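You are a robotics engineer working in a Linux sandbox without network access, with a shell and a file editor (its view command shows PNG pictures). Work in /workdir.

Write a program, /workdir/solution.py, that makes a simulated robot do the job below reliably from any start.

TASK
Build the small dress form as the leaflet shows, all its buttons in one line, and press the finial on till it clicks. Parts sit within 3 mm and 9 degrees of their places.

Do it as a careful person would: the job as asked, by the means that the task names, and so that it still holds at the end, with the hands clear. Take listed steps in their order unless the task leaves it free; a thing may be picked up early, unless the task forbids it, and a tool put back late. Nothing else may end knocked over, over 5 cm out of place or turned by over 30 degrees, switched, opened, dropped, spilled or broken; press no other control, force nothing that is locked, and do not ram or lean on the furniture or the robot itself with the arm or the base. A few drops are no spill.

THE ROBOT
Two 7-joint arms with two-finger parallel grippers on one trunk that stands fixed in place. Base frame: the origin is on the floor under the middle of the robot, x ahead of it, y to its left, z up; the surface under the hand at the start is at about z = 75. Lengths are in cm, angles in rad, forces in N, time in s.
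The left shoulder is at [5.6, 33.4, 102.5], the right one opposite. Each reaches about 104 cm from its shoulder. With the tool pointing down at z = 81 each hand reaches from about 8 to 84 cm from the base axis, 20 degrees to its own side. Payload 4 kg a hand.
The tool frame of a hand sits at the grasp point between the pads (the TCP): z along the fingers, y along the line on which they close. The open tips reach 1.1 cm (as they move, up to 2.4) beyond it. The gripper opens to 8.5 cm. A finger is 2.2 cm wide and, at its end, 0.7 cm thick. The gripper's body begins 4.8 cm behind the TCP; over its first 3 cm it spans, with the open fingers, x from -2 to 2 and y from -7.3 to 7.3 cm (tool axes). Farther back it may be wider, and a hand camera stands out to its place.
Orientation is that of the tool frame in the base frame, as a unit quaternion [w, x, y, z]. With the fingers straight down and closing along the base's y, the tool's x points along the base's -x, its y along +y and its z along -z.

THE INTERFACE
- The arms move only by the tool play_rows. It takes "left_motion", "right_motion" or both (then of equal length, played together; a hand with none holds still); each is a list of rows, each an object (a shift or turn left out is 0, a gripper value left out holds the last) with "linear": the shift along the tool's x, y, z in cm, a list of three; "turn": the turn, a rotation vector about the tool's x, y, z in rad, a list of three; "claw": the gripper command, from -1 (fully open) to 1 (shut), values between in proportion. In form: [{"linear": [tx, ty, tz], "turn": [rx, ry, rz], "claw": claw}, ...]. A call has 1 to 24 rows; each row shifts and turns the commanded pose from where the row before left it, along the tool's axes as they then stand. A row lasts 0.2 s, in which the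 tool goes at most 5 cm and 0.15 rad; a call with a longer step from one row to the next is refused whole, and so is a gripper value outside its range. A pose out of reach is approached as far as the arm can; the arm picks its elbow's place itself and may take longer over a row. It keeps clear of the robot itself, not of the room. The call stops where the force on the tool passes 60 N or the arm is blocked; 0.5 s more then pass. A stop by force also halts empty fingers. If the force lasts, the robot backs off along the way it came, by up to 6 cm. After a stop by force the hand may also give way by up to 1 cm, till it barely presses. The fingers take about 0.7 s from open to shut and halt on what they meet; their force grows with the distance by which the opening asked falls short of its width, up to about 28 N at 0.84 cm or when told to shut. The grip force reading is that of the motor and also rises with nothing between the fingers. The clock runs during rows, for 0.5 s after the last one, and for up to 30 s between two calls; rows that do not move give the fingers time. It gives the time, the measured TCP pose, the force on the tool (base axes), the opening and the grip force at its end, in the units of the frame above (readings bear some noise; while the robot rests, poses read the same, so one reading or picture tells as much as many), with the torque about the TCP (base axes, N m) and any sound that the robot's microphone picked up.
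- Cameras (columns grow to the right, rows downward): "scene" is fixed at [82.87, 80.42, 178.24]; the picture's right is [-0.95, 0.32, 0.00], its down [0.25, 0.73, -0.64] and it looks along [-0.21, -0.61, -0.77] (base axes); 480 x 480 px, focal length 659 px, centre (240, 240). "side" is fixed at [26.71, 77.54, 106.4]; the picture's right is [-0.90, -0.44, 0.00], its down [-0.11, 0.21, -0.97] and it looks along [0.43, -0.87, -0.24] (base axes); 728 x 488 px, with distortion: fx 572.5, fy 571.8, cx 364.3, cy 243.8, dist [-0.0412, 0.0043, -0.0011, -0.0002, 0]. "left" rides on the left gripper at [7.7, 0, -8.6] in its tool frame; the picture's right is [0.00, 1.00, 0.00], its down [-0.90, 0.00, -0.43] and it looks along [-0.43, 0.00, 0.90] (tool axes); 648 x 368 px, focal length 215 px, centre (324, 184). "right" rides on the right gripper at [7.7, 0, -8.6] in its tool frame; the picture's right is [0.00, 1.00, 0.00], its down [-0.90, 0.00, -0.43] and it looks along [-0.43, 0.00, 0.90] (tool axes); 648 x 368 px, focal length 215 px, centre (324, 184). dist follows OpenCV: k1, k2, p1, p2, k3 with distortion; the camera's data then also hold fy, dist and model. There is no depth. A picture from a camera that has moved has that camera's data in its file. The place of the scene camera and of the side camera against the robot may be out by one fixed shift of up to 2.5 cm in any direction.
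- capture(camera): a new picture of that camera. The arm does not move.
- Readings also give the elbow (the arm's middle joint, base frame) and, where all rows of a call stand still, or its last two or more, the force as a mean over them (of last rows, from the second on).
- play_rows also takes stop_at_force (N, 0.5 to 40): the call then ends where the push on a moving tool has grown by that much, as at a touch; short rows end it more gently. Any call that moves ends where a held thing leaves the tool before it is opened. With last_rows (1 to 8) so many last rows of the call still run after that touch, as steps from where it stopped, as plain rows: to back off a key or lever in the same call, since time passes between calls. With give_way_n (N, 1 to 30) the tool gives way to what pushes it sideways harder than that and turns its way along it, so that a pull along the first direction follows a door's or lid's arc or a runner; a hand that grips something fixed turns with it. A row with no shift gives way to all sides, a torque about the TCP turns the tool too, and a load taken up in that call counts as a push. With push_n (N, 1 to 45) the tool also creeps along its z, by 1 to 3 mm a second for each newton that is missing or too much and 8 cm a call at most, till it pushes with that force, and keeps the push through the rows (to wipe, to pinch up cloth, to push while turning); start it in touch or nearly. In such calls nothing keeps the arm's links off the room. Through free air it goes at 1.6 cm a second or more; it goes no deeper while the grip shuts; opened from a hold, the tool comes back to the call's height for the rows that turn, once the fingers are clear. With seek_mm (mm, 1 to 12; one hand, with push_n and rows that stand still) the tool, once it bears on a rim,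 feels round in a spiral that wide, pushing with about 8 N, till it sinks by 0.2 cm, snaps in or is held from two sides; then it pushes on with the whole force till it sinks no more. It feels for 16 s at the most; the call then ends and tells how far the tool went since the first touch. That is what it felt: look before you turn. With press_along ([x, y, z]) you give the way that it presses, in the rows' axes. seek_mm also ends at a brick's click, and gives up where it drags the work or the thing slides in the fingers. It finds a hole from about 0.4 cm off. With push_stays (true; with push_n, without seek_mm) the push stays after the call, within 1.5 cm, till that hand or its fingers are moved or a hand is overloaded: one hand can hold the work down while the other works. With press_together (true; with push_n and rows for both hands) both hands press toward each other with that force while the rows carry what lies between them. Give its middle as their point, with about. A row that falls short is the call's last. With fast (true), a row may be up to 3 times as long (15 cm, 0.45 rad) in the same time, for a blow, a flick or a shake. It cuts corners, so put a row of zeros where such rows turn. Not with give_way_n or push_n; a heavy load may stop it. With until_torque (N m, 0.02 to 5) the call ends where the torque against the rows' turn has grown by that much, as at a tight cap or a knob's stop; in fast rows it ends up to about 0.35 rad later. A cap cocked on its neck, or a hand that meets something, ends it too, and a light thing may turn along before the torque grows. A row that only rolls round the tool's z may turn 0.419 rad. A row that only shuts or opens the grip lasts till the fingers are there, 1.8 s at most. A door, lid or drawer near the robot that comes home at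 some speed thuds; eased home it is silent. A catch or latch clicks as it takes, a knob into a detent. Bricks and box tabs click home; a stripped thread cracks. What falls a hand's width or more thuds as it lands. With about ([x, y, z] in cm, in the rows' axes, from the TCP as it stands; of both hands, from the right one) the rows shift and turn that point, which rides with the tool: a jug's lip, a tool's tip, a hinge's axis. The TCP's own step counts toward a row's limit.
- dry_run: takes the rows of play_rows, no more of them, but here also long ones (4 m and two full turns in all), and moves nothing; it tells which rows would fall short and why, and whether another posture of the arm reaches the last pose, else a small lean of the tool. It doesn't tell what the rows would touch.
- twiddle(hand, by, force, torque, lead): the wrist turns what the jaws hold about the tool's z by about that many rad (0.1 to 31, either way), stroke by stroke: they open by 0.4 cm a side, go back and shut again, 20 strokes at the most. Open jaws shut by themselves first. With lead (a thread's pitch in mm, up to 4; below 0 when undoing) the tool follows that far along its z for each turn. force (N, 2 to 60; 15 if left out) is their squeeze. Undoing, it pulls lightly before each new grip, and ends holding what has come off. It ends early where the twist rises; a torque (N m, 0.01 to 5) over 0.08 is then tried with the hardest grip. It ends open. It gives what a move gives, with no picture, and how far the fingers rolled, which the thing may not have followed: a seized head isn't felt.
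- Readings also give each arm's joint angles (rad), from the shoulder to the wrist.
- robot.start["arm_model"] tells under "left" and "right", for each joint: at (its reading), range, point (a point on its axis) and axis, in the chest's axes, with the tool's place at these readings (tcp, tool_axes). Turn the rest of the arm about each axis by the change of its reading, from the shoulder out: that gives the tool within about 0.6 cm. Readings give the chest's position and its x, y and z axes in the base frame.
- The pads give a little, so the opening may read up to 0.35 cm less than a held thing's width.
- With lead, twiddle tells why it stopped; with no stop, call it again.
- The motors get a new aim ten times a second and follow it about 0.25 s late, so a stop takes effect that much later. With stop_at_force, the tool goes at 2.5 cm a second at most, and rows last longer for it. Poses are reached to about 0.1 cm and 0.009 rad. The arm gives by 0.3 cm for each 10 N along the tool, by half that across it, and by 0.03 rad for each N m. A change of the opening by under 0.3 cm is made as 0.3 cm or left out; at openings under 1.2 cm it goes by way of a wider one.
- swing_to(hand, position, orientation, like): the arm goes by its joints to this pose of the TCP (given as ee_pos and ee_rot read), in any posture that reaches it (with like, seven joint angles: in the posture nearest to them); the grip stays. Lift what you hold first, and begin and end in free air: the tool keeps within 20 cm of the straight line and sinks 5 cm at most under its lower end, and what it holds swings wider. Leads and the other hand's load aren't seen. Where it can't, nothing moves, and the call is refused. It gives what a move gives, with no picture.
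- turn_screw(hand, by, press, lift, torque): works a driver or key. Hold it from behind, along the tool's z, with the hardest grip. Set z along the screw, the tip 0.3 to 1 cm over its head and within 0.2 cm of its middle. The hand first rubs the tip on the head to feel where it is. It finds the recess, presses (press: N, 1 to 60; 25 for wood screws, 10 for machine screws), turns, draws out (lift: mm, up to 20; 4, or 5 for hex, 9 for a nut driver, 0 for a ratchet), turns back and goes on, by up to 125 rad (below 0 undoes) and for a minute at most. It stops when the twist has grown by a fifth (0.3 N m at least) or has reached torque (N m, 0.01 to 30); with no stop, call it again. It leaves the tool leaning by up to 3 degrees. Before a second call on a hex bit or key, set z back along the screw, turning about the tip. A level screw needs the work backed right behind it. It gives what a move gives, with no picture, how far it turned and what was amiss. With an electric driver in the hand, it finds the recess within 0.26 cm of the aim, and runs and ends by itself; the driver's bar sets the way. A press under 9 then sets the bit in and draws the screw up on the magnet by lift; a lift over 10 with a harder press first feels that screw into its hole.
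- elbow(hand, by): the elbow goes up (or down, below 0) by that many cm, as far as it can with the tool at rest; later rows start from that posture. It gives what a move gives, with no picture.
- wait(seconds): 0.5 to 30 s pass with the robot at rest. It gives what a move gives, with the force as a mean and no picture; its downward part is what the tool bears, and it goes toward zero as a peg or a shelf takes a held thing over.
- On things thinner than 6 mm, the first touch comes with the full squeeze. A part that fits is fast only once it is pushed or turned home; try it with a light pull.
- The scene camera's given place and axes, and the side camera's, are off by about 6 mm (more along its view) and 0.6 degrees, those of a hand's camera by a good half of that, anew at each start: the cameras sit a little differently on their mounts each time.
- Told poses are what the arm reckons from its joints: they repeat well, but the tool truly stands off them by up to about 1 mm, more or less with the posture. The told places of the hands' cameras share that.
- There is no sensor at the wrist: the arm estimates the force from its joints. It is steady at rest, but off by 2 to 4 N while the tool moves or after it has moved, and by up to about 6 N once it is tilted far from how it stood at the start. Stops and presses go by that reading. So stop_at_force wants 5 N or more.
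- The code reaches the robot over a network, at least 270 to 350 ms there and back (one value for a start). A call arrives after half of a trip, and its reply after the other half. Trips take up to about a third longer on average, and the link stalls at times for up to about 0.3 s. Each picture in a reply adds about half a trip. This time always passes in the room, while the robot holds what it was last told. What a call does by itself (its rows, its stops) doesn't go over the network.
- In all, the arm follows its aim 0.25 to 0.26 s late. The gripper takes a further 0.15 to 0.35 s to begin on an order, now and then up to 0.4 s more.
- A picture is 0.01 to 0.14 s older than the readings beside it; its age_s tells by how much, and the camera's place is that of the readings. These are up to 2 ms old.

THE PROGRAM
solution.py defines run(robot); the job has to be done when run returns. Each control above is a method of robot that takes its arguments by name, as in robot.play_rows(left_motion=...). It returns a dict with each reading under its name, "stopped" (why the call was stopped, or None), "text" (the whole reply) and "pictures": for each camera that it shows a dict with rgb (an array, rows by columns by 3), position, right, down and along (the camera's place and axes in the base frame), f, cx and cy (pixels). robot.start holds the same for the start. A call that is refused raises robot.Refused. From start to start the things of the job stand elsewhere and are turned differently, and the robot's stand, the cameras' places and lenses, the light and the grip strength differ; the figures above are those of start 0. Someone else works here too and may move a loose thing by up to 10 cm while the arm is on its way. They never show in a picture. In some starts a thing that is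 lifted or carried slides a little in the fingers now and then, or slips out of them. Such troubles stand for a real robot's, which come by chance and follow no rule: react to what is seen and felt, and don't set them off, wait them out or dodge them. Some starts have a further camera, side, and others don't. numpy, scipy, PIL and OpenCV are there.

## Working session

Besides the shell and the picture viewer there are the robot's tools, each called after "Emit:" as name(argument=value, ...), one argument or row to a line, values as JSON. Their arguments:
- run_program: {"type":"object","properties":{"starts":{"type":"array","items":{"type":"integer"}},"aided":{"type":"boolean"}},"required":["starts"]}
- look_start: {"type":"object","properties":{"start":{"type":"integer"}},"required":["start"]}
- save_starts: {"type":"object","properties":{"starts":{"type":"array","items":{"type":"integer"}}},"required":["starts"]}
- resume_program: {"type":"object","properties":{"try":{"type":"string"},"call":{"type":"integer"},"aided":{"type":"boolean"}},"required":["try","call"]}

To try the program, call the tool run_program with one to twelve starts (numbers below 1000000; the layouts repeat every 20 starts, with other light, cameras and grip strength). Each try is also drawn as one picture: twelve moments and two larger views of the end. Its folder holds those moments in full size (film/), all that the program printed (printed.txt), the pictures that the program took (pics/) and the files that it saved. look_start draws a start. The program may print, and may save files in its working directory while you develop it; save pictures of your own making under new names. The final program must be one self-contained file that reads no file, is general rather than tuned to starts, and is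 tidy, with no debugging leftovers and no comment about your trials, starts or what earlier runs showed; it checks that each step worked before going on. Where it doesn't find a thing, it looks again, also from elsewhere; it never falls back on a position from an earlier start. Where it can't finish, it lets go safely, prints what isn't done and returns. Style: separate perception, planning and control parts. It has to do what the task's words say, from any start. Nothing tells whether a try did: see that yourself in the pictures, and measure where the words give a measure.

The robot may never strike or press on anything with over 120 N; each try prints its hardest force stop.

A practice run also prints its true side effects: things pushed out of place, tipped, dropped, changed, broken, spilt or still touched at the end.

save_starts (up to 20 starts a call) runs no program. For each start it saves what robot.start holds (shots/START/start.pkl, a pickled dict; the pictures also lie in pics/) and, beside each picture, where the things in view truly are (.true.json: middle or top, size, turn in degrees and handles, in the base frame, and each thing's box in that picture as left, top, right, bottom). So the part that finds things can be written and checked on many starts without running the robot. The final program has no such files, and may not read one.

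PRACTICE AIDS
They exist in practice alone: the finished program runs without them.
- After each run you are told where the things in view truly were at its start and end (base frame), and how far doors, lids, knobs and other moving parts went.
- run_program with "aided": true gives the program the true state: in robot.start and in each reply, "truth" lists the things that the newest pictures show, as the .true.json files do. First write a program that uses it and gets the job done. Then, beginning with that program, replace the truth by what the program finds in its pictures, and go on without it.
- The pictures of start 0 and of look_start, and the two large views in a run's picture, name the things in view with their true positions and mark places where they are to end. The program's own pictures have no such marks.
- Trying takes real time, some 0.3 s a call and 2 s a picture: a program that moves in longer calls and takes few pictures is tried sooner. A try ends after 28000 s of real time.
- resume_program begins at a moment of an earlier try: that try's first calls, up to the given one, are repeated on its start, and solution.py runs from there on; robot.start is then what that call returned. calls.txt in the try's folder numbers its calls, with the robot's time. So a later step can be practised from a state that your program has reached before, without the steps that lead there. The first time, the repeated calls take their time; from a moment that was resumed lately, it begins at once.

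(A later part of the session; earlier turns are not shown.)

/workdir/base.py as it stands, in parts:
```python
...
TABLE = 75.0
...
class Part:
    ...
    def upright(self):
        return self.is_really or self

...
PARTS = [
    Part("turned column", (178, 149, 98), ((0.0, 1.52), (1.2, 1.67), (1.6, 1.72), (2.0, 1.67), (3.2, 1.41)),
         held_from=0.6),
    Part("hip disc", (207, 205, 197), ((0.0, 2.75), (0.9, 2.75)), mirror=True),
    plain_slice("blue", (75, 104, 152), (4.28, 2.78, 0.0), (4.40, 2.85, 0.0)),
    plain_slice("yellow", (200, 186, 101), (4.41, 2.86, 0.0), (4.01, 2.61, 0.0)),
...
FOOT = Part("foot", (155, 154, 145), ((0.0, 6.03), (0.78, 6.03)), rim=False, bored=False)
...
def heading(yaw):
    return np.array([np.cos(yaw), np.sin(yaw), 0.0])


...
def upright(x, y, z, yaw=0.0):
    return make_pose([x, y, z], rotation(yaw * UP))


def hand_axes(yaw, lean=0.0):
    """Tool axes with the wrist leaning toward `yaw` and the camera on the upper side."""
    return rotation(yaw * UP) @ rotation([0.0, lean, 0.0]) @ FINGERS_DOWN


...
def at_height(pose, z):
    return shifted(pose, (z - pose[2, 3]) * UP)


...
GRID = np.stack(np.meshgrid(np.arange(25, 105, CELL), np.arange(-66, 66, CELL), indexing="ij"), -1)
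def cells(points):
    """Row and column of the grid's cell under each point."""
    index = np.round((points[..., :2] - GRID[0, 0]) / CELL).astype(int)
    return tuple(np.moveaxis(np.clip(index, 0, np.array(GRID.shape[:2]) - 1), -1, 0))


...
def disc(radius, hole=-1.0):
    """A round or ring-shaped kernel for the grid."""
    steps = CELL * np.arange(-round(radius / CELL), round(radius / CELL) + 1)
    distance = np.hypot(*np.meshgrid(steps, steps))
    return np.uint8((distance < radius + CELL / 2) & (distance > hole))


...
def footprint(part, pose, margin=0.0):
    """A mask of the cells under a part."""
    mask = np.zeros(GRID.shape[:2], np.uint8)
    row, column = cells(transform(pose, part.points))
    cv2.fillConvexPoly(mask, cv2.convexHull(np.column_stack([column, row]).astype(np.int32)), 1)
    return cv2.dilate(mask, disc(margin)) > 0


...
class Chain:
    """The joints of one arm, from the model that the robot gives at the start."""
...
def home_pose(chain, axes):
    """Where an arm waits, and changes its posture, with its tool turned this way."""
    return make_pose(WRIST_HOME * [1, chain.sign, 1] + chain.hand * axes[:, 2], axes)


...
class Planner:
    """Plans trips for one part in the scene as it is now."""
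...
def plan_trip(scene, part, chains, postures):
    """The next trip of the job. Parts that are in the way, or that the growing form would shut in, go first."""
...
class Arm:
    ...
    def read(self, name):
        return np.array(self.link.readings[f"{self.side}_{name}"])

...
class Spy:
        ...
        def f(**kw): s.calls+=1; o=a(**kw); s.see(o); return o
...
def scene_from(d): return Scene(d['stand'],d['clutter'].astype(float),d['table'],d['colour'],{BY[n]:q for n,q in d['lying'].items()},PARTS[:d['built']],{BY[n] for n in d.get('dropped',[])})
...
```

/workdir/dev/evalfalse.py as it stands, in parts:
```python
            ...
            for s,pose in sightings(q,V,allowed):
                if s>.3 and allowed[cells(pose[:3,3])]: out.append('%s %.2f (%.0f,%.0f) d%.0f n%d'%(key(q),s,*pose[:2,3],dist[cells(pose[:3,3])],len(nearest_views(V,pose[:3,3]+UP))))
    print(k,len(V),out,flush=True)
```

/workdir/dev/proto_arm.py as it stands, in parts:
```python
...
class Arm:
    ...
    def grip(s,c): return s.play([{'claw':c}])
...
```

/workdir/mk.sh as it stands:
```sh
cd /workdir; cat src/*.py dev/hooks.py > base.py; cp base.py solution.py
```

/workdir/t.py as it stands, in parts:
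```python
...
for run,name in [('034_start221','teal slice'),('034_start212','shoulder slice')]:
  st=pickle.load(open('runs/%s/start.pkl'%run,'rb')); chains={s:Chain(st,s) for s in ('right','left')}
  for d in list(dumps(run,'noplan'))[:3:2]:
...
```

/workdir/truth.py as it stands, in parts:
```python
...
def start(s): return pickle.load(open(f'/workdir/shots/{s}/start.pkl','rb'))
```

View /workdir/v.png

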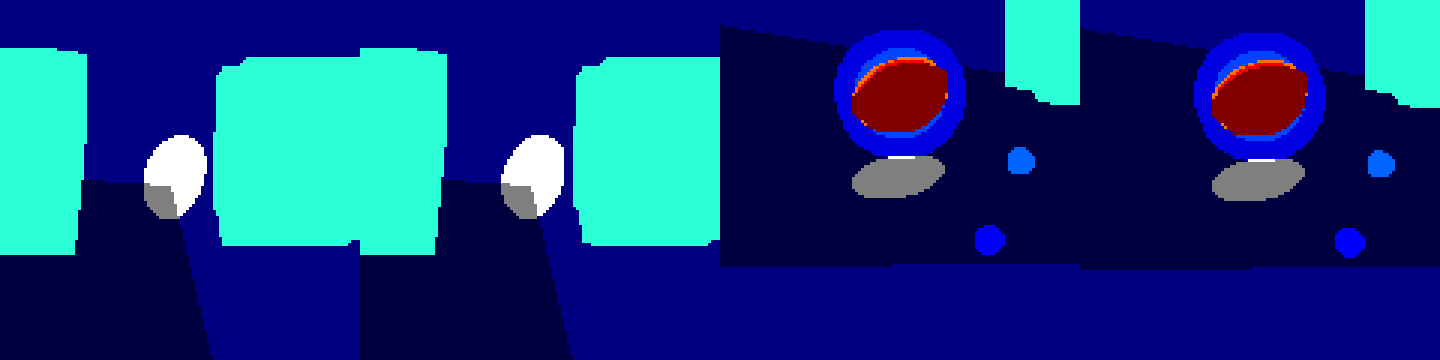

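```bash
cd /workdir && cat dev/evalplan.py; ls runs | awk -F_ '{print $1}' | uniq -c | tr '\n' ' '; ls runs/02[5-9]*/d001_survey.pkl runs/03*/d001_survey.pkl | wc -l
```

```text
import sys; sys.path.insert(0,'/workdir')
from dev.data import *; from truth import *
SC=pickle.load(open('/workdir/scenes.pkl','rb'))
def scene_of(s):
    d=SC[s]; return Scene(d['stand'],d['clutter'].astype(float),table_top(d['places']),None,{BY[n]:p for n,p in d['lying'].items()})
if __name__=='__main__':
  for s in list(SC)[int(sys.argv[1])::2]:
    S=start(s%20); C={k:Chain(S,k) for k in('left','right')}; sc=scene_of(s)
    Q={k:C[k].solve(home_pose(C[k],hand_axes(3.*C[k].sign)),.7,1) for k in C}; out=[]; worst=0
    for p in PARTS:
        o=''
        for k in range(6):
            if p not in sc.lying: break
            t0=time.time(); tr=plan_trip(sc,p,C,Q); worst=max(worst,time.time()-t0)
            if tr is None: o+='FAIL'; break
            if tr.task in('mount','shift'):
                h=shifted(tr.grip.tool(tr.source),HOVER*UP); pts=np.array([w[:3,3] for w in interpolate(h,tr.carry,1.,1.)])
                off=(ndimage.distance_transform_edt(~sc.table)*CELL)[cells(pts)].max(); ob=(sc.clutter[cells(pts)]>TABLE).sum()
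                if off>6 or pts[:,2].max()>103 or (tr.task=='shift' and pts[:,2].max()>90): o+='{off%.0f x%.0f z%.0f}'%(off,pts[:,0].min(),pts[:,2].max())
            Q[tr.side]=C[tr.side].solve(tr.outward[-1],.7,np.sign(tr.posture[5]))
            if Q[tr.side] is None: Q[tr.side]=tr.posture
            if tr.task=='mount': o+=tr.side[0].upper()+'%d'%(np.degrees(yaw_of(sc.stand)+tr.grip.yaw)%360)+('+' if tr.posture[5]>0 else ''); break
            q=tr.grip.part; o+=('<%s>'%q.name[:6] if q is not p else '')+tr.side[0]+('PUSH%.0f'%gap_between(tr.source,tr.goal)[0] if isinstance(tr.grip,Nudge) else '')+('(%.2f)'%tr.grip.lean if tr.grip.lean else '')+('*' if q.keyed and abs(np.sin(tr.grip.yaw))>.1 else ''); sc.lying[q]=tr.goal
        sc.lying.pop(p,None); sc.built.append(p); out.append(o)
    tr=plan_trip(sc,FINIAL,C,Q); out.append('P'+(tr.side[0]+'%d%+d'%(np.degrees(yaw_of(sc.stand)+tr.grip.yaw)%360,np.sign(tr.posture[5])) if tr else 'FAIL'))
    print(s,'%.1fs'%worst,' '.join(out),flush=True)
      1 002       1 003       1 004       1 005       4 006       9 007      10 008       1 009       1 010       1 011       1 012       4 013       1 014       1 015       1 016       6 017       1 018       1 019       1 020       5 021       1 022       1 023       1 024       5 025       1 026       4 027      12 028       1 029       1 030       2 031       2 032      12 033       4 034 30
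```

```bash
cd /workdir && cat > dev/fuzz.py <<'EOF'
"""fuzz.py HALF N [hard]: random placements of the next part; prints failures"""
from dev.runs import *
import base; base.note=lambda *a:None
FILES=[sorted(glob.glob(r+'/d*state.pkl'))[0] for r in sorted(glob.glob('/workdir/runs/02[578]_*')+glob.glob('/workdir/runs/034_*'))]
def case(seed):
    rng=np.random.default_rng(seed); f=FILES[rng.integers(len(FILES))]; d=pickle.load(open(f,'rb')); sc=scene_from(d)
    st=pickle.load(open(os.path.dirname(f)+'/start.pkl','rb')); C={s:Chain(st,s) for s in('right','left')}
    k=rng.integers(14); part=PARTS[k]; sc.built=PARTS[:k]
    if part not in sc.lying: return case(seed+10**6)
    home=sc.lying[part]; sc.lying={p:q for p,q in sc.lying.items() if p not in sc.built and p is not part}
    taken=(sc.clutter>TABLE)|footprint(FOOT,at_height(sc.stand,TABLE))
    for p,q in sc.lying.items(): taken|=footprint(p,q)
    taken=cv2.erode(np.uint8(taken),disc(.3))>0
    front=GRID[sc.table][:,0].min()-2; mode=seed%3
    while 1:
        c=(home if mode==0 else sc.stand)[:3,3]; r=10*np.sqrt(rng.random()) if mode==0 else rng.uniform(7,18 if mode==1 else 45)
        xy=(c+r*heading(rng.uniform(0,7)))[:2]; pose=upright(*xy,TABLE,rng.uniform(-3.14,3.14))
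        if front<xy[0]<86 and abs(xy[1])<47 and not (footprint(part,pose,.3*(mode==0))&taken).any(): break
    sc.lying[part]=pose
    return f.split('/')[-2],mode,sc,part,C,{s:C[s].solve(home_pose(C[s],hand_axes(3.*C[s].sign)),.7,1) for s in C}
def solve(sc,part,C,Q):
    o=''; worst=0
    for _ in range(7):
        t0=time.time(); tr=plan_trip(sc,part,C,Q); worst=max(worst,time.time()-t0)
        if tr is None: break
        o+=('<%s>'%tr.grip.part.name[:4] if tr.grip.part is not part else '')+tr.task[0]
        if tr.task=='mount': return True,o,worst
        sc.lying[tr.grip.part]=tr.goal
    return False,o,worst
def picture(sc,part,C,Q,text):
    pl=Planner(sc,part,C,Q,.15); im=cv2.applyColorMap(np.uint8(np.clip((np.maximum(pl.space.near,75)-75)*20,0,255)),cv2.COLORMAP_JET); im[sc.table&(pl.space.near<75)]//=2; im[footprint(part,sc.lying[part])]=255
    r,c=cells(sc.lying[part][:3,3]); im=cv2.resize(cv2.copyMakeBorder(im,50,50,50,50,0)[r:r+100,c:c+100][::-1,::-1],None,fx=2,fy=2,interpolation=0)
    cv2.putText(im,text,(2,195),0,.42,(255,255,255)); return cv2.copyMakeBorder(im,1,1,1,1,0)
if __name__=='__main__':
    a=sys.argv; seeds=range(*map(int,a[2].split(':'))) if ':' in a[2] else list(map(int,open(a[2]).read().split()))
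    for seed in seeds[int(a[1])::2]:
        run,mode,sc,part,C,Q=case(seed); p0=sc.lying[part]; ok,o,w=solve(sc,part,C,Q)
        print(seed,'ok' if ok else 'FAIL',mode,run,part.name.replace(' ','_'),'%.0f,%.0f'%tuple(p0[:2,3]),'r%.0f'%np.linalg.norm((p0-sc.stand)[:2,3]),o or '-','%.1f'%w,flush=True)
EOF
cat > fz.sh <<'EOF'
export OMP_NUM_THREADS=1 OPENBLAS_NUM_THREADS=1; cd /workdir; sh mk.sh
(python -m dev.fuzz 0 $1 > /tmp/a.txt 2>&1 & python -m dev.fuzz 1 $1 > /tmp/b.txt 2>&1; wait); sort -n /tmp/a.txt /tmp/b.txt > $2
awk '{n[$3]++; if($2=="FAIL")f[$3]++; if($NF>w)w=$NF} END{for(m in n)print "mode",m,f[m]+0,"/",n[m]; print "worst",w}' $2
EOF
time sh fz.sh 0:450 /tmp/f0.txt; grep FAIL /tmp/f0.txt
```

```text
Still running in the background as job /tmp/bash_jobs.1000/f13e219db2fb (pid 10444).
```

```bash
cd /workdir && cat /tmp/bash_jobs.1000/f13e219db2fb/stdout | head -6; grep FAIL /tmp/f0.txt | awk '{print $1}' > /tmp/hard.txt; wc -l /tmp/hard.txt; cat > dev/fuzzpic.py <<'EOF'
from dev.fuzz import *
rows=[l.split() for l in open(sys.argv[1]) if 'FAIL' in l][int(sys.argv[2]) if sys.argv[2:] else 0:][:35]; ims=[]
for r in rows:
    run,mode,sc,part,C,Q=case(int(r[0])); ims.append(picture(sc,part,C,Q,' '.join([r[0],'m'+r[2],r[4][:6],r[5],r[7]])))
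ims+=[ims[0]*0]*(-len(ims)%7); cv2.imwrite('v.png',np.vstack([np.hstack(ims[i:i+7]) for i in range(0,len(ims),7)]))
EOF
python -m dev.fuzzpic /tmp/f0.txt
```

```text
mode 0 2 / 150
mode 1 15 / 150
mode 2 15 / 150
worst 140.8
2 FAIL 2 028_start111 yellow_slice 71,-33 r44 - 3.6
7 FAIL 1 034_start220 teal_slice 74,2 r10 - 29.1
32 /tmp/hard.txt
```

View /workdir/v.png

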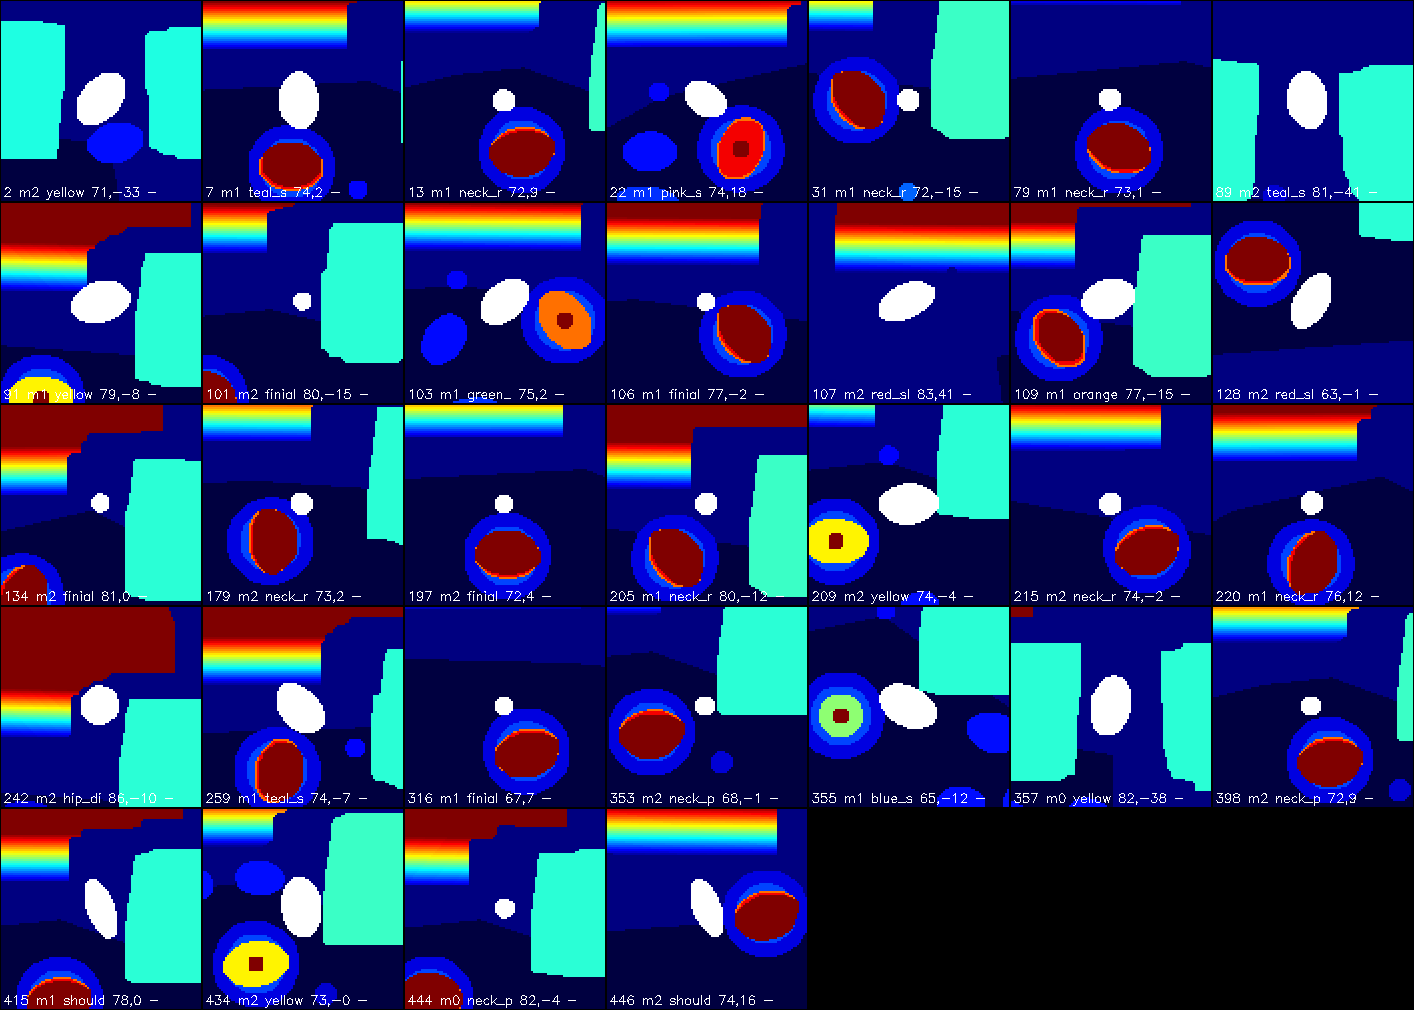

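```bash
cd /workdir && ls && wc -l src/*.py && cat src/42_plan.py
```

```text
base.py
cloud.pkl
dev
ep.sh
final.sh
final_v1.py
fz.sh
m_scene0.png
m_scene1.png
m_side.png
mk.sh
mont.py
mounts.pkl
pics
res.py
runs
scenes.pkl
shots
solution.py
src
start0
sum.sh
t.py
truth.py
v.png
v2.png
v3.png
   24 src/00_head.py
  162 src/10_shapes.py
   98 src/20_geometry.py
  111 src/30_camera.py
   84 src/32_fit.py
  383 src/33_find.py
   85 src/40_chain.py
  504 src/42_plan.py
  140 src/50_arm.py
  341 src/60_job.py
 1932 total


WIDEST = 8.53
LEAN = 1.03
HOVER = 5.0
SKEW = 0.3
MARGINS = (0.7, 0.4, 0.15)
TURNS = (0.0, 0.5, -0.5, 1.0, -1.0)
WRIST_HOME = np.array([38.0, 46.0, 142.0])


def home_pose(chain, axes):
    """Where an arm waits, and changes its posture, with its tool turned this way."""
    return make_pose(WRIST_HOME * [1, chain.sign, 1] + chain.hand * axes[:, 2], axes)


@dataclass
class Grip:
    """A way to take a part: the hand's yaw against the part's own, and its lean."""

    part: Part
    yaw: float
    lean: float

    @cached_property
    def span(self):
        """The part's extent along the line on which the fingers close."""
        across = self.part.points @ heading(self.yaw + np.pi / 2)
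        return across.min(), across.max()

    @property
    def width(self):
        return self.span[1] - self.span[0]

    @property
    def skew(self):
        """The angle at which the pads meet the line between their two points of contact."""
        across = heading(self.yaw + np.pi / 2)
        reach = self.part.points @ across
        chord = self.part.points[np.argmax(reach)] - self.part.points[np.argmin(reach)]
        return np.arccos(min(unit(chord[:2]) @ across[:2], 1.0))

    @property
    def opening(self):
        return round(min(self.width + 1.8, WIDEST), 1)

    def tool(self, pose):
        """The tool's pose for the part at this pose: pads across its middle, just clear of its underside."""
        axes, tip = hand_axes(self.yaw, self.lean), fingertip(self.width)
        middle = axes @ [-1.1 * np.sin(self.lean) / np.sin(LEAN), 0.0, tip - 0.25]
        lowest = axes[2] @ [-1.1 * np.sign(self.lean), 0.0, tip]
        position = np.mean(self.span) * heading(self.yaw + np.pi / 2) - middle
        return pose @ make_pose([*position[:2], self.part.held_from - lowest], axes)

    @property
    def held(self):
        """The part's pose in the tool's frame."""
        return np.linalg.inv(self.tool(np.eye(4)))

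    @cached_property
    def loaded(self):
        """The points of the hand with the part in it."""
        return np.vstack([hand_points(self.opening), transform(self.held, self.part.points[::3])])


@dataclass
class Nudge(Grip):
    """Not a grip: the fingertips, a little apart, stand behind the part to slide it toward `course`."""

    course: float
    opening = 1.4

    def tool(self, pose):
        axes, forward = hand_axes(self.yaw, self.lean), heading(self.course)
        points = hand_points(self.opening) @ axes.T
        lift = 0.5 - points[:, 2].min()
        front = np.max(points[points[:, 2] + lift < self.part.height + 0.3] @ forward)
        back = np.min(self.part.points @ forward) - 0.6
        middle = self.part.points.mean(0) @ heading(self.course + np.pi / 2) * heading(self.course + np.pi / 2)
        return pose @ make_pose(middle + (back - front) * forward + lift * UP, axes)


@dataclass
class Press(Grip):
    """Not a grip: the shut fingers lie level on top of the part, to press it down with their side."""

    opening = 0.0

    @property
    def loaded(self):
        return hand_points(self.opening)

    def tool(self, pose):
        axes = hand_axes(self.yaw, self.lean)
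        return pose @ make_pose(self.part.height * UP - axes @ [-1.1, 0.0, fingertip(self.opening) - 1.2], axes)


def sight_poses(chain, grip, stand):
    """Two tool poses from which the camera sees both the held part and the rod, and the one over the rod."""
    over = grip.tool(at_height(stand, TIP + 1.0))
    back, aside = heading(yaw_of(stand) + grip.yaw), over[:3, 1]
    if aside @ (chain.shoulder - over[:3, 3]) < 0:
        aside = -aside
    return [shifted(over, 2.0 * back + (grip.width / 2 + 6.0) * aside),
            shifted(over, (3.0 + 1.6 * grip.part.radius) * back), over]


@dataclass
class Trip:
    """An arm's way from home to a part at `source`, on with it to `goal`, and back home."""

    task: str
    side: str
    grip: Grip
    source: np.ndarray
    goal: np.ndarray
    posture: np.ndarray
    inward: list
    carry: list
    outward: list


class Space:
    """The room over the table in which a hand may work on one part."""

    def __init__(self, scene, part, margin):
        self.scene, self.part = scene, part
        self.front = GRID[scene.table][:, 0].min() - 5.0
        self.beside_rod = self._surroundings(margin)
        self.near = np.maximum(self.beside_rod, self._form(margin + 0.3))
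        self.far = np.maximum(self._surroundings(margin + 0.6), self._form(margin + 1.5))

    @staticmethod
    def _heights(things, margin):
        tops = [(transform(pose, part.points)[:, 2].max() + margin) * footprint(part, pose, margin)
                for part, pose in things]
        return np.max(tops, axis=0) if tops else 0.0

    def _surroundings(self, margin):
        """How high the hand must stay over each cell to clear the clutter and the other loose parts."""
        clutter = cv2.dilate(np.where(self.scene.clutter > TABLE, self.scene.clutter + margin, 0.0), disc(margin))
        others = [(part, pose) for part, pose in self.scene.lying.items() if part is not self.part]
        return np.maximum(clutter, self._heights(others, margin))

    def _form(self, margin):
        """How high the hand must stay over each cell to clear the stand and what is on it."""
        foot = at_height(self.scene.stand, TABLE)
        built = [(part, self.scene.place_of(part)) for part in self.scene.built]
        return self._heights([(FOOT, foot), (HUB, foot), (BARE_ROD, foot)] + built, margin)

    def admits(self, pose, points, heights=None):
        placed = transform(pose, points)
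        return np.all(placed[:, 2] > (self.near if heights is None else heights)[cells(placed)])

    def admits_grip(self, grip, pose):
        tool = grip.tool(pose)
        return self.admits(tool, hand_points(grip.opening)) and self.admits(shifted(tool, HOVER * UP), grip.loaded)

    def _detours(self, a, b):
        """Lists of stops to make between two points: the shorter first, and those off the table last."""
        low = min(a[2], b[2])
        lattice = itertools.product(range(36, 77, 10), range(-40, 41, 10), (low, low + 6, 106))
        bends = [[np.array(via)] for via in lattice]
        bends.sort(key=lambda vias: np.linalg.norm(np.diff([a, *vias, b], axis=0), axis=1).sum())
        hops = [[end + max(z - end[2], 0) * UP for end in (a, b)] for z in (low + 4, low + 10, 104)]
        exits = [[end + 10 * heading(yaw) + 4 * UP] for yaw in np.pi * np.array([1.0, 0.5, 1.5]) for end in (a, b)]
        return sorted([[]] + bends[:10] + hops[:2] + exits + bends[10:70] + hops[2:],
                      key=lambda vias: any(via[0] < min(self.front, a[0], b[0]) for via in vias))

    def ways(self, start, goal, points, turn=0.0):
        """Up to three free ways, as lists of waypoints, on which the hand turns about the vertical."""
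        a, b, found = start[:3, 3], goal[:3, 3], []
        for vias in self._detours(a, b):
            stops = np.array([a, *vias, b])
            shares = np.r_[0, np.cumsum(np.linalg.norm(np.diff(stops, axis=0), axis=1) + 1e-3)]
            shares /= shares[-1]
            marks = np.union1d(shares, np.linspace(0, 1, int(abs(turn) / 2) + 2))[1:]
            waypoints = [make_pose([np.interp(mark, shares, stop) for stop in stops.T],
                                   rotation(mark * turn * UP) @ start[:3, :3]) for mark in marks]
            if all(self.admits(pose, points, self.near if cdist([pose[:3, 3]], [a, b]).min() < 7 else self.far)
                   for pose in interpolate(start, waypoints, 1.5, 0.12)):
                found.append(waypoints)
                if len(found) == 3:
                    break
        return found


class Planner:
    """Plans trips for one part in the scene as it is now."""

    def __init__(self, scene, part, chains, postures, margin):
        self.scene, self.part, self.chains, self.postures = scene, part, chains, postures
        self.pose = scene.lying.get(part)
        self.space = Space(scene, part, margin)
        self.resting = {side: chains[side].limbs(joints) for side, joints in postures.items()}

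    def _follow(self, side, joints, start, waypoints):
        """The arm's joints after it has gone through the waypoints, or None if it can't."""
        chain, other = self.chains[side], self.resting["right" if side == "left" else "left"]
        for pose in interpolate(start, waypoints, 5.0, 0.2):
            joints = chain.follow(joints, pose)
            if joints is None or abs(joints[5]) < 0.25:
                return None
            limbs = chain.limbs(joints)
            if cdist(limbs, other).min() < 19 or np.any(limbs[:6, 2] - 6 < self.space.far[cells(limbs[:6])]):
                return None
        return joints

    def _take(self, side, joints, start, ways, then=()):
        """The first of the ways that the arm can follow, with its joints after that and the moves `then`."""
        for way in ways if joints is not None else ():
            end = self._follow(side, joints, start, [*way, *then])
            if end is not None:
                return way, end
        return None, None

    def _trip(self, task, side, grip, pose, goal, turn, work):
        """Plan the way to the part at `pose`, the carry to the moves `work`, and the way home from them."""
        chain, tool, empty = self.chains[side], grip.tool(pose), hand_points(grip.opening)
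        hover = shifted(tool, HOVER * UP)
        bends = (-1, 1) if grip.lean >= LEAN else (1,)
        postures = [chain.solve(tool, swivel, bend) for swivel in (0.7, 0.35, 1.0, 1.3) for bend in bends]
        postures = [self._take(side, joints, tool, [[hover]])[1] for joints in postures]
        postures = [joints for joints in postures if joints is not None]
        if not postures or not all(chain.reaches(stop) for stop in work):
            return None
        carries = self.space.ways(hover, work[0], grip.loaded, turn)
        entries, exits = (carries and self.space.ways(end, home_pose(chain, end[:3, :3]), empty)
                          for end in (hover, work[-1]))
        for joints in postures if entries and exits else ():
            carry, done = self._take(side, joints, hover, carries, work[1:])
            outward = self._take(side, done, work[-1], exits)[0]
            inward, posture = self._take(side, joints if outward else None, hover, entries)
            if inward:
                return Trip(task, side, grip, pose, goal, posture, inward[::-1] + [hover], carry, outward)
        return None

    @cached_property
    def stances(self):
        """The arms and grips with which a leaning hand can run the part down the rod, the easiest first."""
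        stand, found = self.scene.stand, []
        yaws = (0.0, np.pi) if self.part.keyed else np.linspace(0, 2 * np.pi, 12, endpoint=False)
        for (side, chain), yaw in itertools.product(self.chains.items(), yaws):
            grip = Grip(self.part, yaw, LEAN)
            seated = grip.tool(self.scene.place_of(self.part))
            reach = chain.stretch(seated)
            strain = abs(reach - 50) + 8 * abs(wrap(yaw_of(stand) + yaw - 2.6 * chain.sign)) + 6 * abs(np.sin(yaw))
            if reach < 69 and self.space.admits(seated, hand_points(grip.opening), self.space.beside_rod):
                found.append((strain, side, grip))
        return [stance[1:] for stance in sorted(found, key=itemgetter(0))[:4]]

    def finishing(self, pose, stances):
        """A trip that takes the part, lying at this pose, to its place on the rod. None if there is none."""
        stand, place = self.scene.stand, self.scene.place_of(self.part)
        turns = [wrap(yaw_of(stand) - yaw_of(pose))] if self.part.keyed else TURNS
        for turn, (side, grip) in itertools.product(turns, stances):
            lying = upright(*pose[:3, 3], yaw_of(stand) - turn)
            if abs(turn) < 1.2 and self.space.admits_grip(grip, lying):
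                aside, behind, over = sight_poses(self.chains[side], grip, stand)
                work = [aside, behind, over, grip.tool(place), over, shifted(behind, 4.0 * UP)]
                trip = self._trip("mount", side, grip, lying, place, turn, work)
                if trip:
                    return trip
        return None

    def direct(self):
        return self.finishing(self.pose, self.stances)

    def pressing(self):
        """A trip that looks at the part, which sits on the rod, and then presses it down."""
        place, options = self.scene.place_of(self.part), []
        for (side, chain), yaw in itertools.product(self.chains.items(), np.arange(24) * np.pi / 12):
            press = Press(self.part, yaw, np.pi / 2)
            strain = abs(chain.stretch(press.tool(place)) - 50) + 8 * abs(wrap(yaw_of(place) + yaw - 2.6 * chain.sign))
            options.append((strain, side, press))
        for _, side, press in sorted(options, key=itemgetter(0)):
            tool = press.tool(place)
            look = nudged(tool, [1.0, -5.0 * self.chains[side].sign, -9.0, 0.0, 0.0, 0.0])
            work = [look, shifted(tool, 2.0 * UP), tool, shifted(tool, HOVER * UP)]
            if all(self.space.admits(pose, press.loaded, self.space.beside_rod) for pose in work):
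                trip = self._trip("press", side, press, place, place, 0.0, work)
                if trip:
                    return trip
        return None

    @cached_property
    def upright_grips(self):
        """Grips from above that fit in beside the part's neighbours, as (side, grip), the surest first."""
        options, leans = [], (0.0, 0.25, -0.25, 0.5, 0.75)
        for (side, chain), step, lean in itertools.product(self.chains.items(), range(24), leans):
            grip = Grip(self.part, step * np.pi / 12, lean)
            reach = chain.stretch(shifted(grip.tool(self.pose), HOVER * UP))
            awry = self.part.oblong * (0 if step % 12 == 0 else 1.5 if step % 6 == 0 else 2 + abs(np.sin(2 * grip.yaw)))
            aside = abs(wrap(yaw_of(self.pose) + grip.yaw - 2.8 * chain.sign))
            if reach < 72 and grip.width < WIDEST - 0.9 and (awry == 0 or grip.skew < SKEW and not self.part.on_side):
                options.append((awry + 2 * abs(lean) + max(reach - 60, 0) / 8 + 0.1 * aside, side, grip))
        options.sort(key=itemgetter(0))
        free = ((side, grip) for _, side, grip in options if self.space.admits_grip(grip, self.pose))
        return list(itertools.islice(free, 8))

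    def _free_spots(self, cost, room=0.6):
        """Spots with room for the part, in the order of their cost."""
        free = self.scene.table & (cv2.dilate(self.space.near, disc(self.part.radius + room)) == 0)
        spots = GRID[::5, ::5][free[::5, ::5]]
        return spots[np.argsort(np.linalg.norm(spots - self.pose[:2, 3], axis=1) + cost(spots))]

    def _handy_yaw(self, side, grip):
        """How the part should lie to be taken in this stance."""
        return yaw_of(self.scene.stand)

    def _stages(self, side, grip):
        """Poses on the table from which the leaning hand can take the part, the handiest first."""
        stand, offered = self.scene.stand, []
        for turn in TURNS:
            for spot in self._free_spots(lambda spots: 0.7 * np.linalg.norm(spots - stand[:2, 3], axis=1)):
                stage = upright(*spot, TABLE, self._handy_yaw(side, grip) - turn)
                if (all(np.linalg.norm(spot - other) > 5 or turn != angle for other, angle in offered)
                        and 33 < self.chains[side].stretch(grip.tool(stage)) < 68
                        and self.space.admits_grip(grip, stage)):
                    offered.append((spot, turn))
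                    yield stage

    def _shift(self, stage, keep_yaw):
        """A trip that takes the part from above and sets it down at the stage."""
        least = wrap(yaw_of(stage) - yaw_of(self.pose))
        turns = (least, least - np.copysign(2 * np.pi, least)) if keep_yaw else (0.0, 1.0, -1.0)
        for (side, grip), turn in itertools.product(self.upright_grips, turns):
            goal = upright(*stage[:2, 3], TABLE - self.part.points[:, 2].min(), yaw_of(self.pose) + turn)
            down, over = grip.tool(goal), shifted(grip.tool(goal), HOVER * UP)
            if abs(turn) < 4.2 and self.space.admits_grip(grip, goal):
                trip = self._trip("shift", side, grip, self.pose, goal, turn, [over, down, over])
                if trip:
                    return trip
        return None

    def staging(self):
        """A trip that sets the part down where, and as, it can be taken to the rod. None if there is none."""
        for stance in self.stances if self.upright_grips else ():
            for stage in itertools.islice(self._stages(*stance), 10):
                trip = self.finishing(stage, [stance]) and self._shift(stage, self.part.oblong)
                if trip:
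                    return trip
        return None

    def shelvings(self):
        """Trips that set the part down somewhere else, well away from the rod."""
        offered = [self.pose[:2, 3]]
        for spot in self._free_spots(lambda spots: 0.0) if self.upright_grips else ():
            if np.linalg.norm(spot - self.scene.stand[:2, 3]) > 17 and cdist([spot], offered).min() > 7:
                offered.append(spot)
                trip = self._shift(upright(*spot, TABLE), False)
                if trip:
                    yield trip

    def _slide(self, way, course):
        """A trip that slides the part through these poses."""
        for lean, side, yaw in itertools.product((0.0, 0.25, 0.5), self.chains, (course, course + np.pi)):
            nudge = Nudge(self.part, yaw, lean, course)
            start, end = nudge.tool(way[0]), nudge.tool(way[-1])
            if all(self.space.admits(nudge.tool(pose), hand_points(nudge.opening)) for pose in way):
                work = [shifted(start, HOVER * UP), start, end, shifted(end, HOVER * UP)]
                trip = self._trip("nudge", side, nudge, self.pose, way[-1], 0.0, work)
                if trip:
                    return trip
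        return None

    def _slides(self):
        """Trips that slide the part to where the fingers fit round it, each with a planner for going on from there."""
        on_table = cv2.dilate(np.uint8(self.scene.table), disc(4.0))
        courses = sorted(np.arange(24) * np.pi / 12, key=lambda course: abs(np.sin(2 * course)))
        for length, course in itertools.product((3.0, 5.0, 8.0, 11.0), courses):
            way = [nudged(self.pose, [*step * heading(course), 0, 0, 0]) for step in np.arange(0.0, length + 0.1)]
            if on_table[cells(way[-1][:3, 3])] and all(self.space.admits(pose, self.part.points) for pose in way[1:]):
                there = replace(self.scene, lying={**self.scene.lying, self.part: way[-1]})
                onward = type(self)(there, self.part, self.chains, self.postures, MARGINS[0])
                trip = onward.upright_grips and self._slide(way, course)
                if trip:
                    yield trip, onward

    def nudging(self):
        """A trip that slides the part out of a tight spot. None if there is none."""
        slides = itertools.islice(self._slides(), 6)
        return next((trip for trip, onward in slides if onward.direct() or onward.staging()), None)


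class Righter(Planner):
    """Plans trips for a fallen part, which the hand pitches over about the line between its pads.

    A round part is turned by a right angle at a time. A slice is stood on its end, just past its balance.
    """

    turns = (0.0, 0.8, -0.8)

    @cached_property
    def stances(self):
        if self.part.keyed:
            ways = [(0.0, LEAN), (np.pi, LEAN)]
        elif self.part.on_side:
            ways = [(np.pi, LEAN - np.pi / 2), (0.0, LEAN)]
        else:
            ways = [(yaw, LEAN - np.pi / 2) for yaw in np.arange(6) * np.pi / 3]
        return [(side, Grip(self.part, *way)) for way in ways for side in self.chains]

    def _handy_yaw(self, side, grip):
        return 2.0 * self.chains[side].sign - grip.yaw

    def _pitch(self, grip):
        """The rotation vector by which to pitch the part, and how far to set it off from where it is to end."""
        pitch = (2.0 if self.part.keyed else np.pi / 2) * -np.sign(grip.lean)
        return pitch * heading(grip.yaw + np.pi / 2), 0.55 * self.part.radius * self.part.keyed * heading(grip.yaw)

    def _pitched(self, grip, level):
        """The pose in which to let go of the part, for it to come to rest near the pose `level`."""
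        pitch, offset = self._pitch(grip)
        goal = level @ make_pose(offset, rotation(pitch)) @ make_pose(-self.part.points.mean(0))
        hand = transform(grip.tool(goal), hand_points(grip.opening))
        lowest = min(transform(goal, self.part.points)[:, 2].min(), hand[:, 2].min() - 0.3)
        return shifted(goal, (TABLE - lowest) * UP)

    def _tipping(self, side, grip, pose, spot, turn):
        level = upright(*spot, TABLE, yaw_of(pose) + turn)
        goal = self._pitched(grip, level)
        high, down = grip.tool(shifted(level, 10.0 * UP)), grip.tool(goal)
        up_along_pads = unit(UP - down[2, 1] * down[:3, 1])
        over = shifted(down, HOVER * up_along_pads)
        if all(self.space.admits(tool, grip.loaded) for tool in interpolate(down, [over, high], 2.0, 0.12)):
            trip = self._trip("tip", side, grip, pose, goal, turn, [high, over, down, over])
            return trip and replace(trip, carry=trip.carry + [over])
        return None

    @cached_property
    def _roomy_spots(self):
        """A few spots toward the middle of the table with room for the part to topple."""
        middle, spots = GRID[self.scene.table].mean(0), []
        for spot in self._free_spots(lambda spots: 2 * np.linalg.norm(spots - middle, axis=1), 1.5):
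            if len(spots) < 6 and all(np.linalg.norm(spot - other) > 6 for other in spots):
                spots.append(spot)
        return spots

    def finishing(self, pose, stances):
        """A trip that turns over the part, lying at this pose. None if there is none."""
        for side, grip in stances:
            if self.chains[side].reaches(grip.tool(pose)) and self.space.admits_grip(grip, pose):
                for turn, spot in itertools.product(self.turns, self._roomy_spots):
                    trip = self._tipping(side, grip, pose, spot, turn)
                    if trip:
                        return trip
        return None


class Leveller(Righter):
    """Plans trips for a part that lies askew. It is taken from above and let go where it can sink onto a face."""

    turns = (0.0, 0.8, -0.8, 1.6, -1.6, 2.4, -2.4)

    @cached_property
    def stances(self):
        return self.upright_grips

    def _pitch(self, grip):
        axis = self.part.attitude[:3, 2]
        on_edge = abs(axis[2]) < 0.7
        return 0.65 * on_edge * unit(np.cross(axis, UP)), np.zeros(3)


def plan_part(scene, part, chains, postures):
    """The next trip for a part: straight to its task if that can be, else to a better spot on the table."""
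    planner = Leveller if part.askew else Righter if part.is_really else Planner
    roomy, snug, tight = (planner(scene, part, chains, postures, margin) for margin in MARGINS)
    return (roomy.direct() or snug.direct() or roomy.staging() or snug.staging() or snug.nudging()
            or tight.direct() or tight.staging() or tight.nudging())


def plan_clearing(scene, other, part, chains, postures):
    """A trip that moves another part aside, to a spot from which it does not hinder this one."""
    for margin in MARGINS:
        for trip in itertools.islice(Planner(scene, other, chains, postures, margin).shelvings(), 3):
            if plan_part(replace(scene, lying={**scene.lying, other: trip.goal}), part, chains, postures):
                return trip
    return None


def plan_trip(scene, part, chains, postures):
    """The next trip of the job. Parts that are in the way, or that the growing form would shut in, go first."""
    def distances(pose):
        return {other: np.linalg.norm((there - pose)[:2, 3])
                for other, there in scene.lying.items() if other is not part}

    if part in scene.built:
        return Planner(scene, part, chains, postures, MARGINS[0]).pressing()
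    grown, part = replace(scene, built=scene.built + [part]), scene.as_it_lies(part)
    if part is None:
        return None
    shut_in = [other for other, distance in distances(scene.stand).items()
               if distance < 17 and not Planner(grown, other, chains, postures, MARGINS[0]).upright_grips]
    neighbours = [other for other, _ in sorted(distances(scene.lying[part]).items(), key=itemgetter(1))[:3]]
    for other in shut_in + [part] + neighbours:
        if other is part:
            trip = plan_part(scene, part, chains, postures)
        else:
            trip = plan_clearing(scene, other, part, chains, postures)
        if trip:
            return trip
    return None
```

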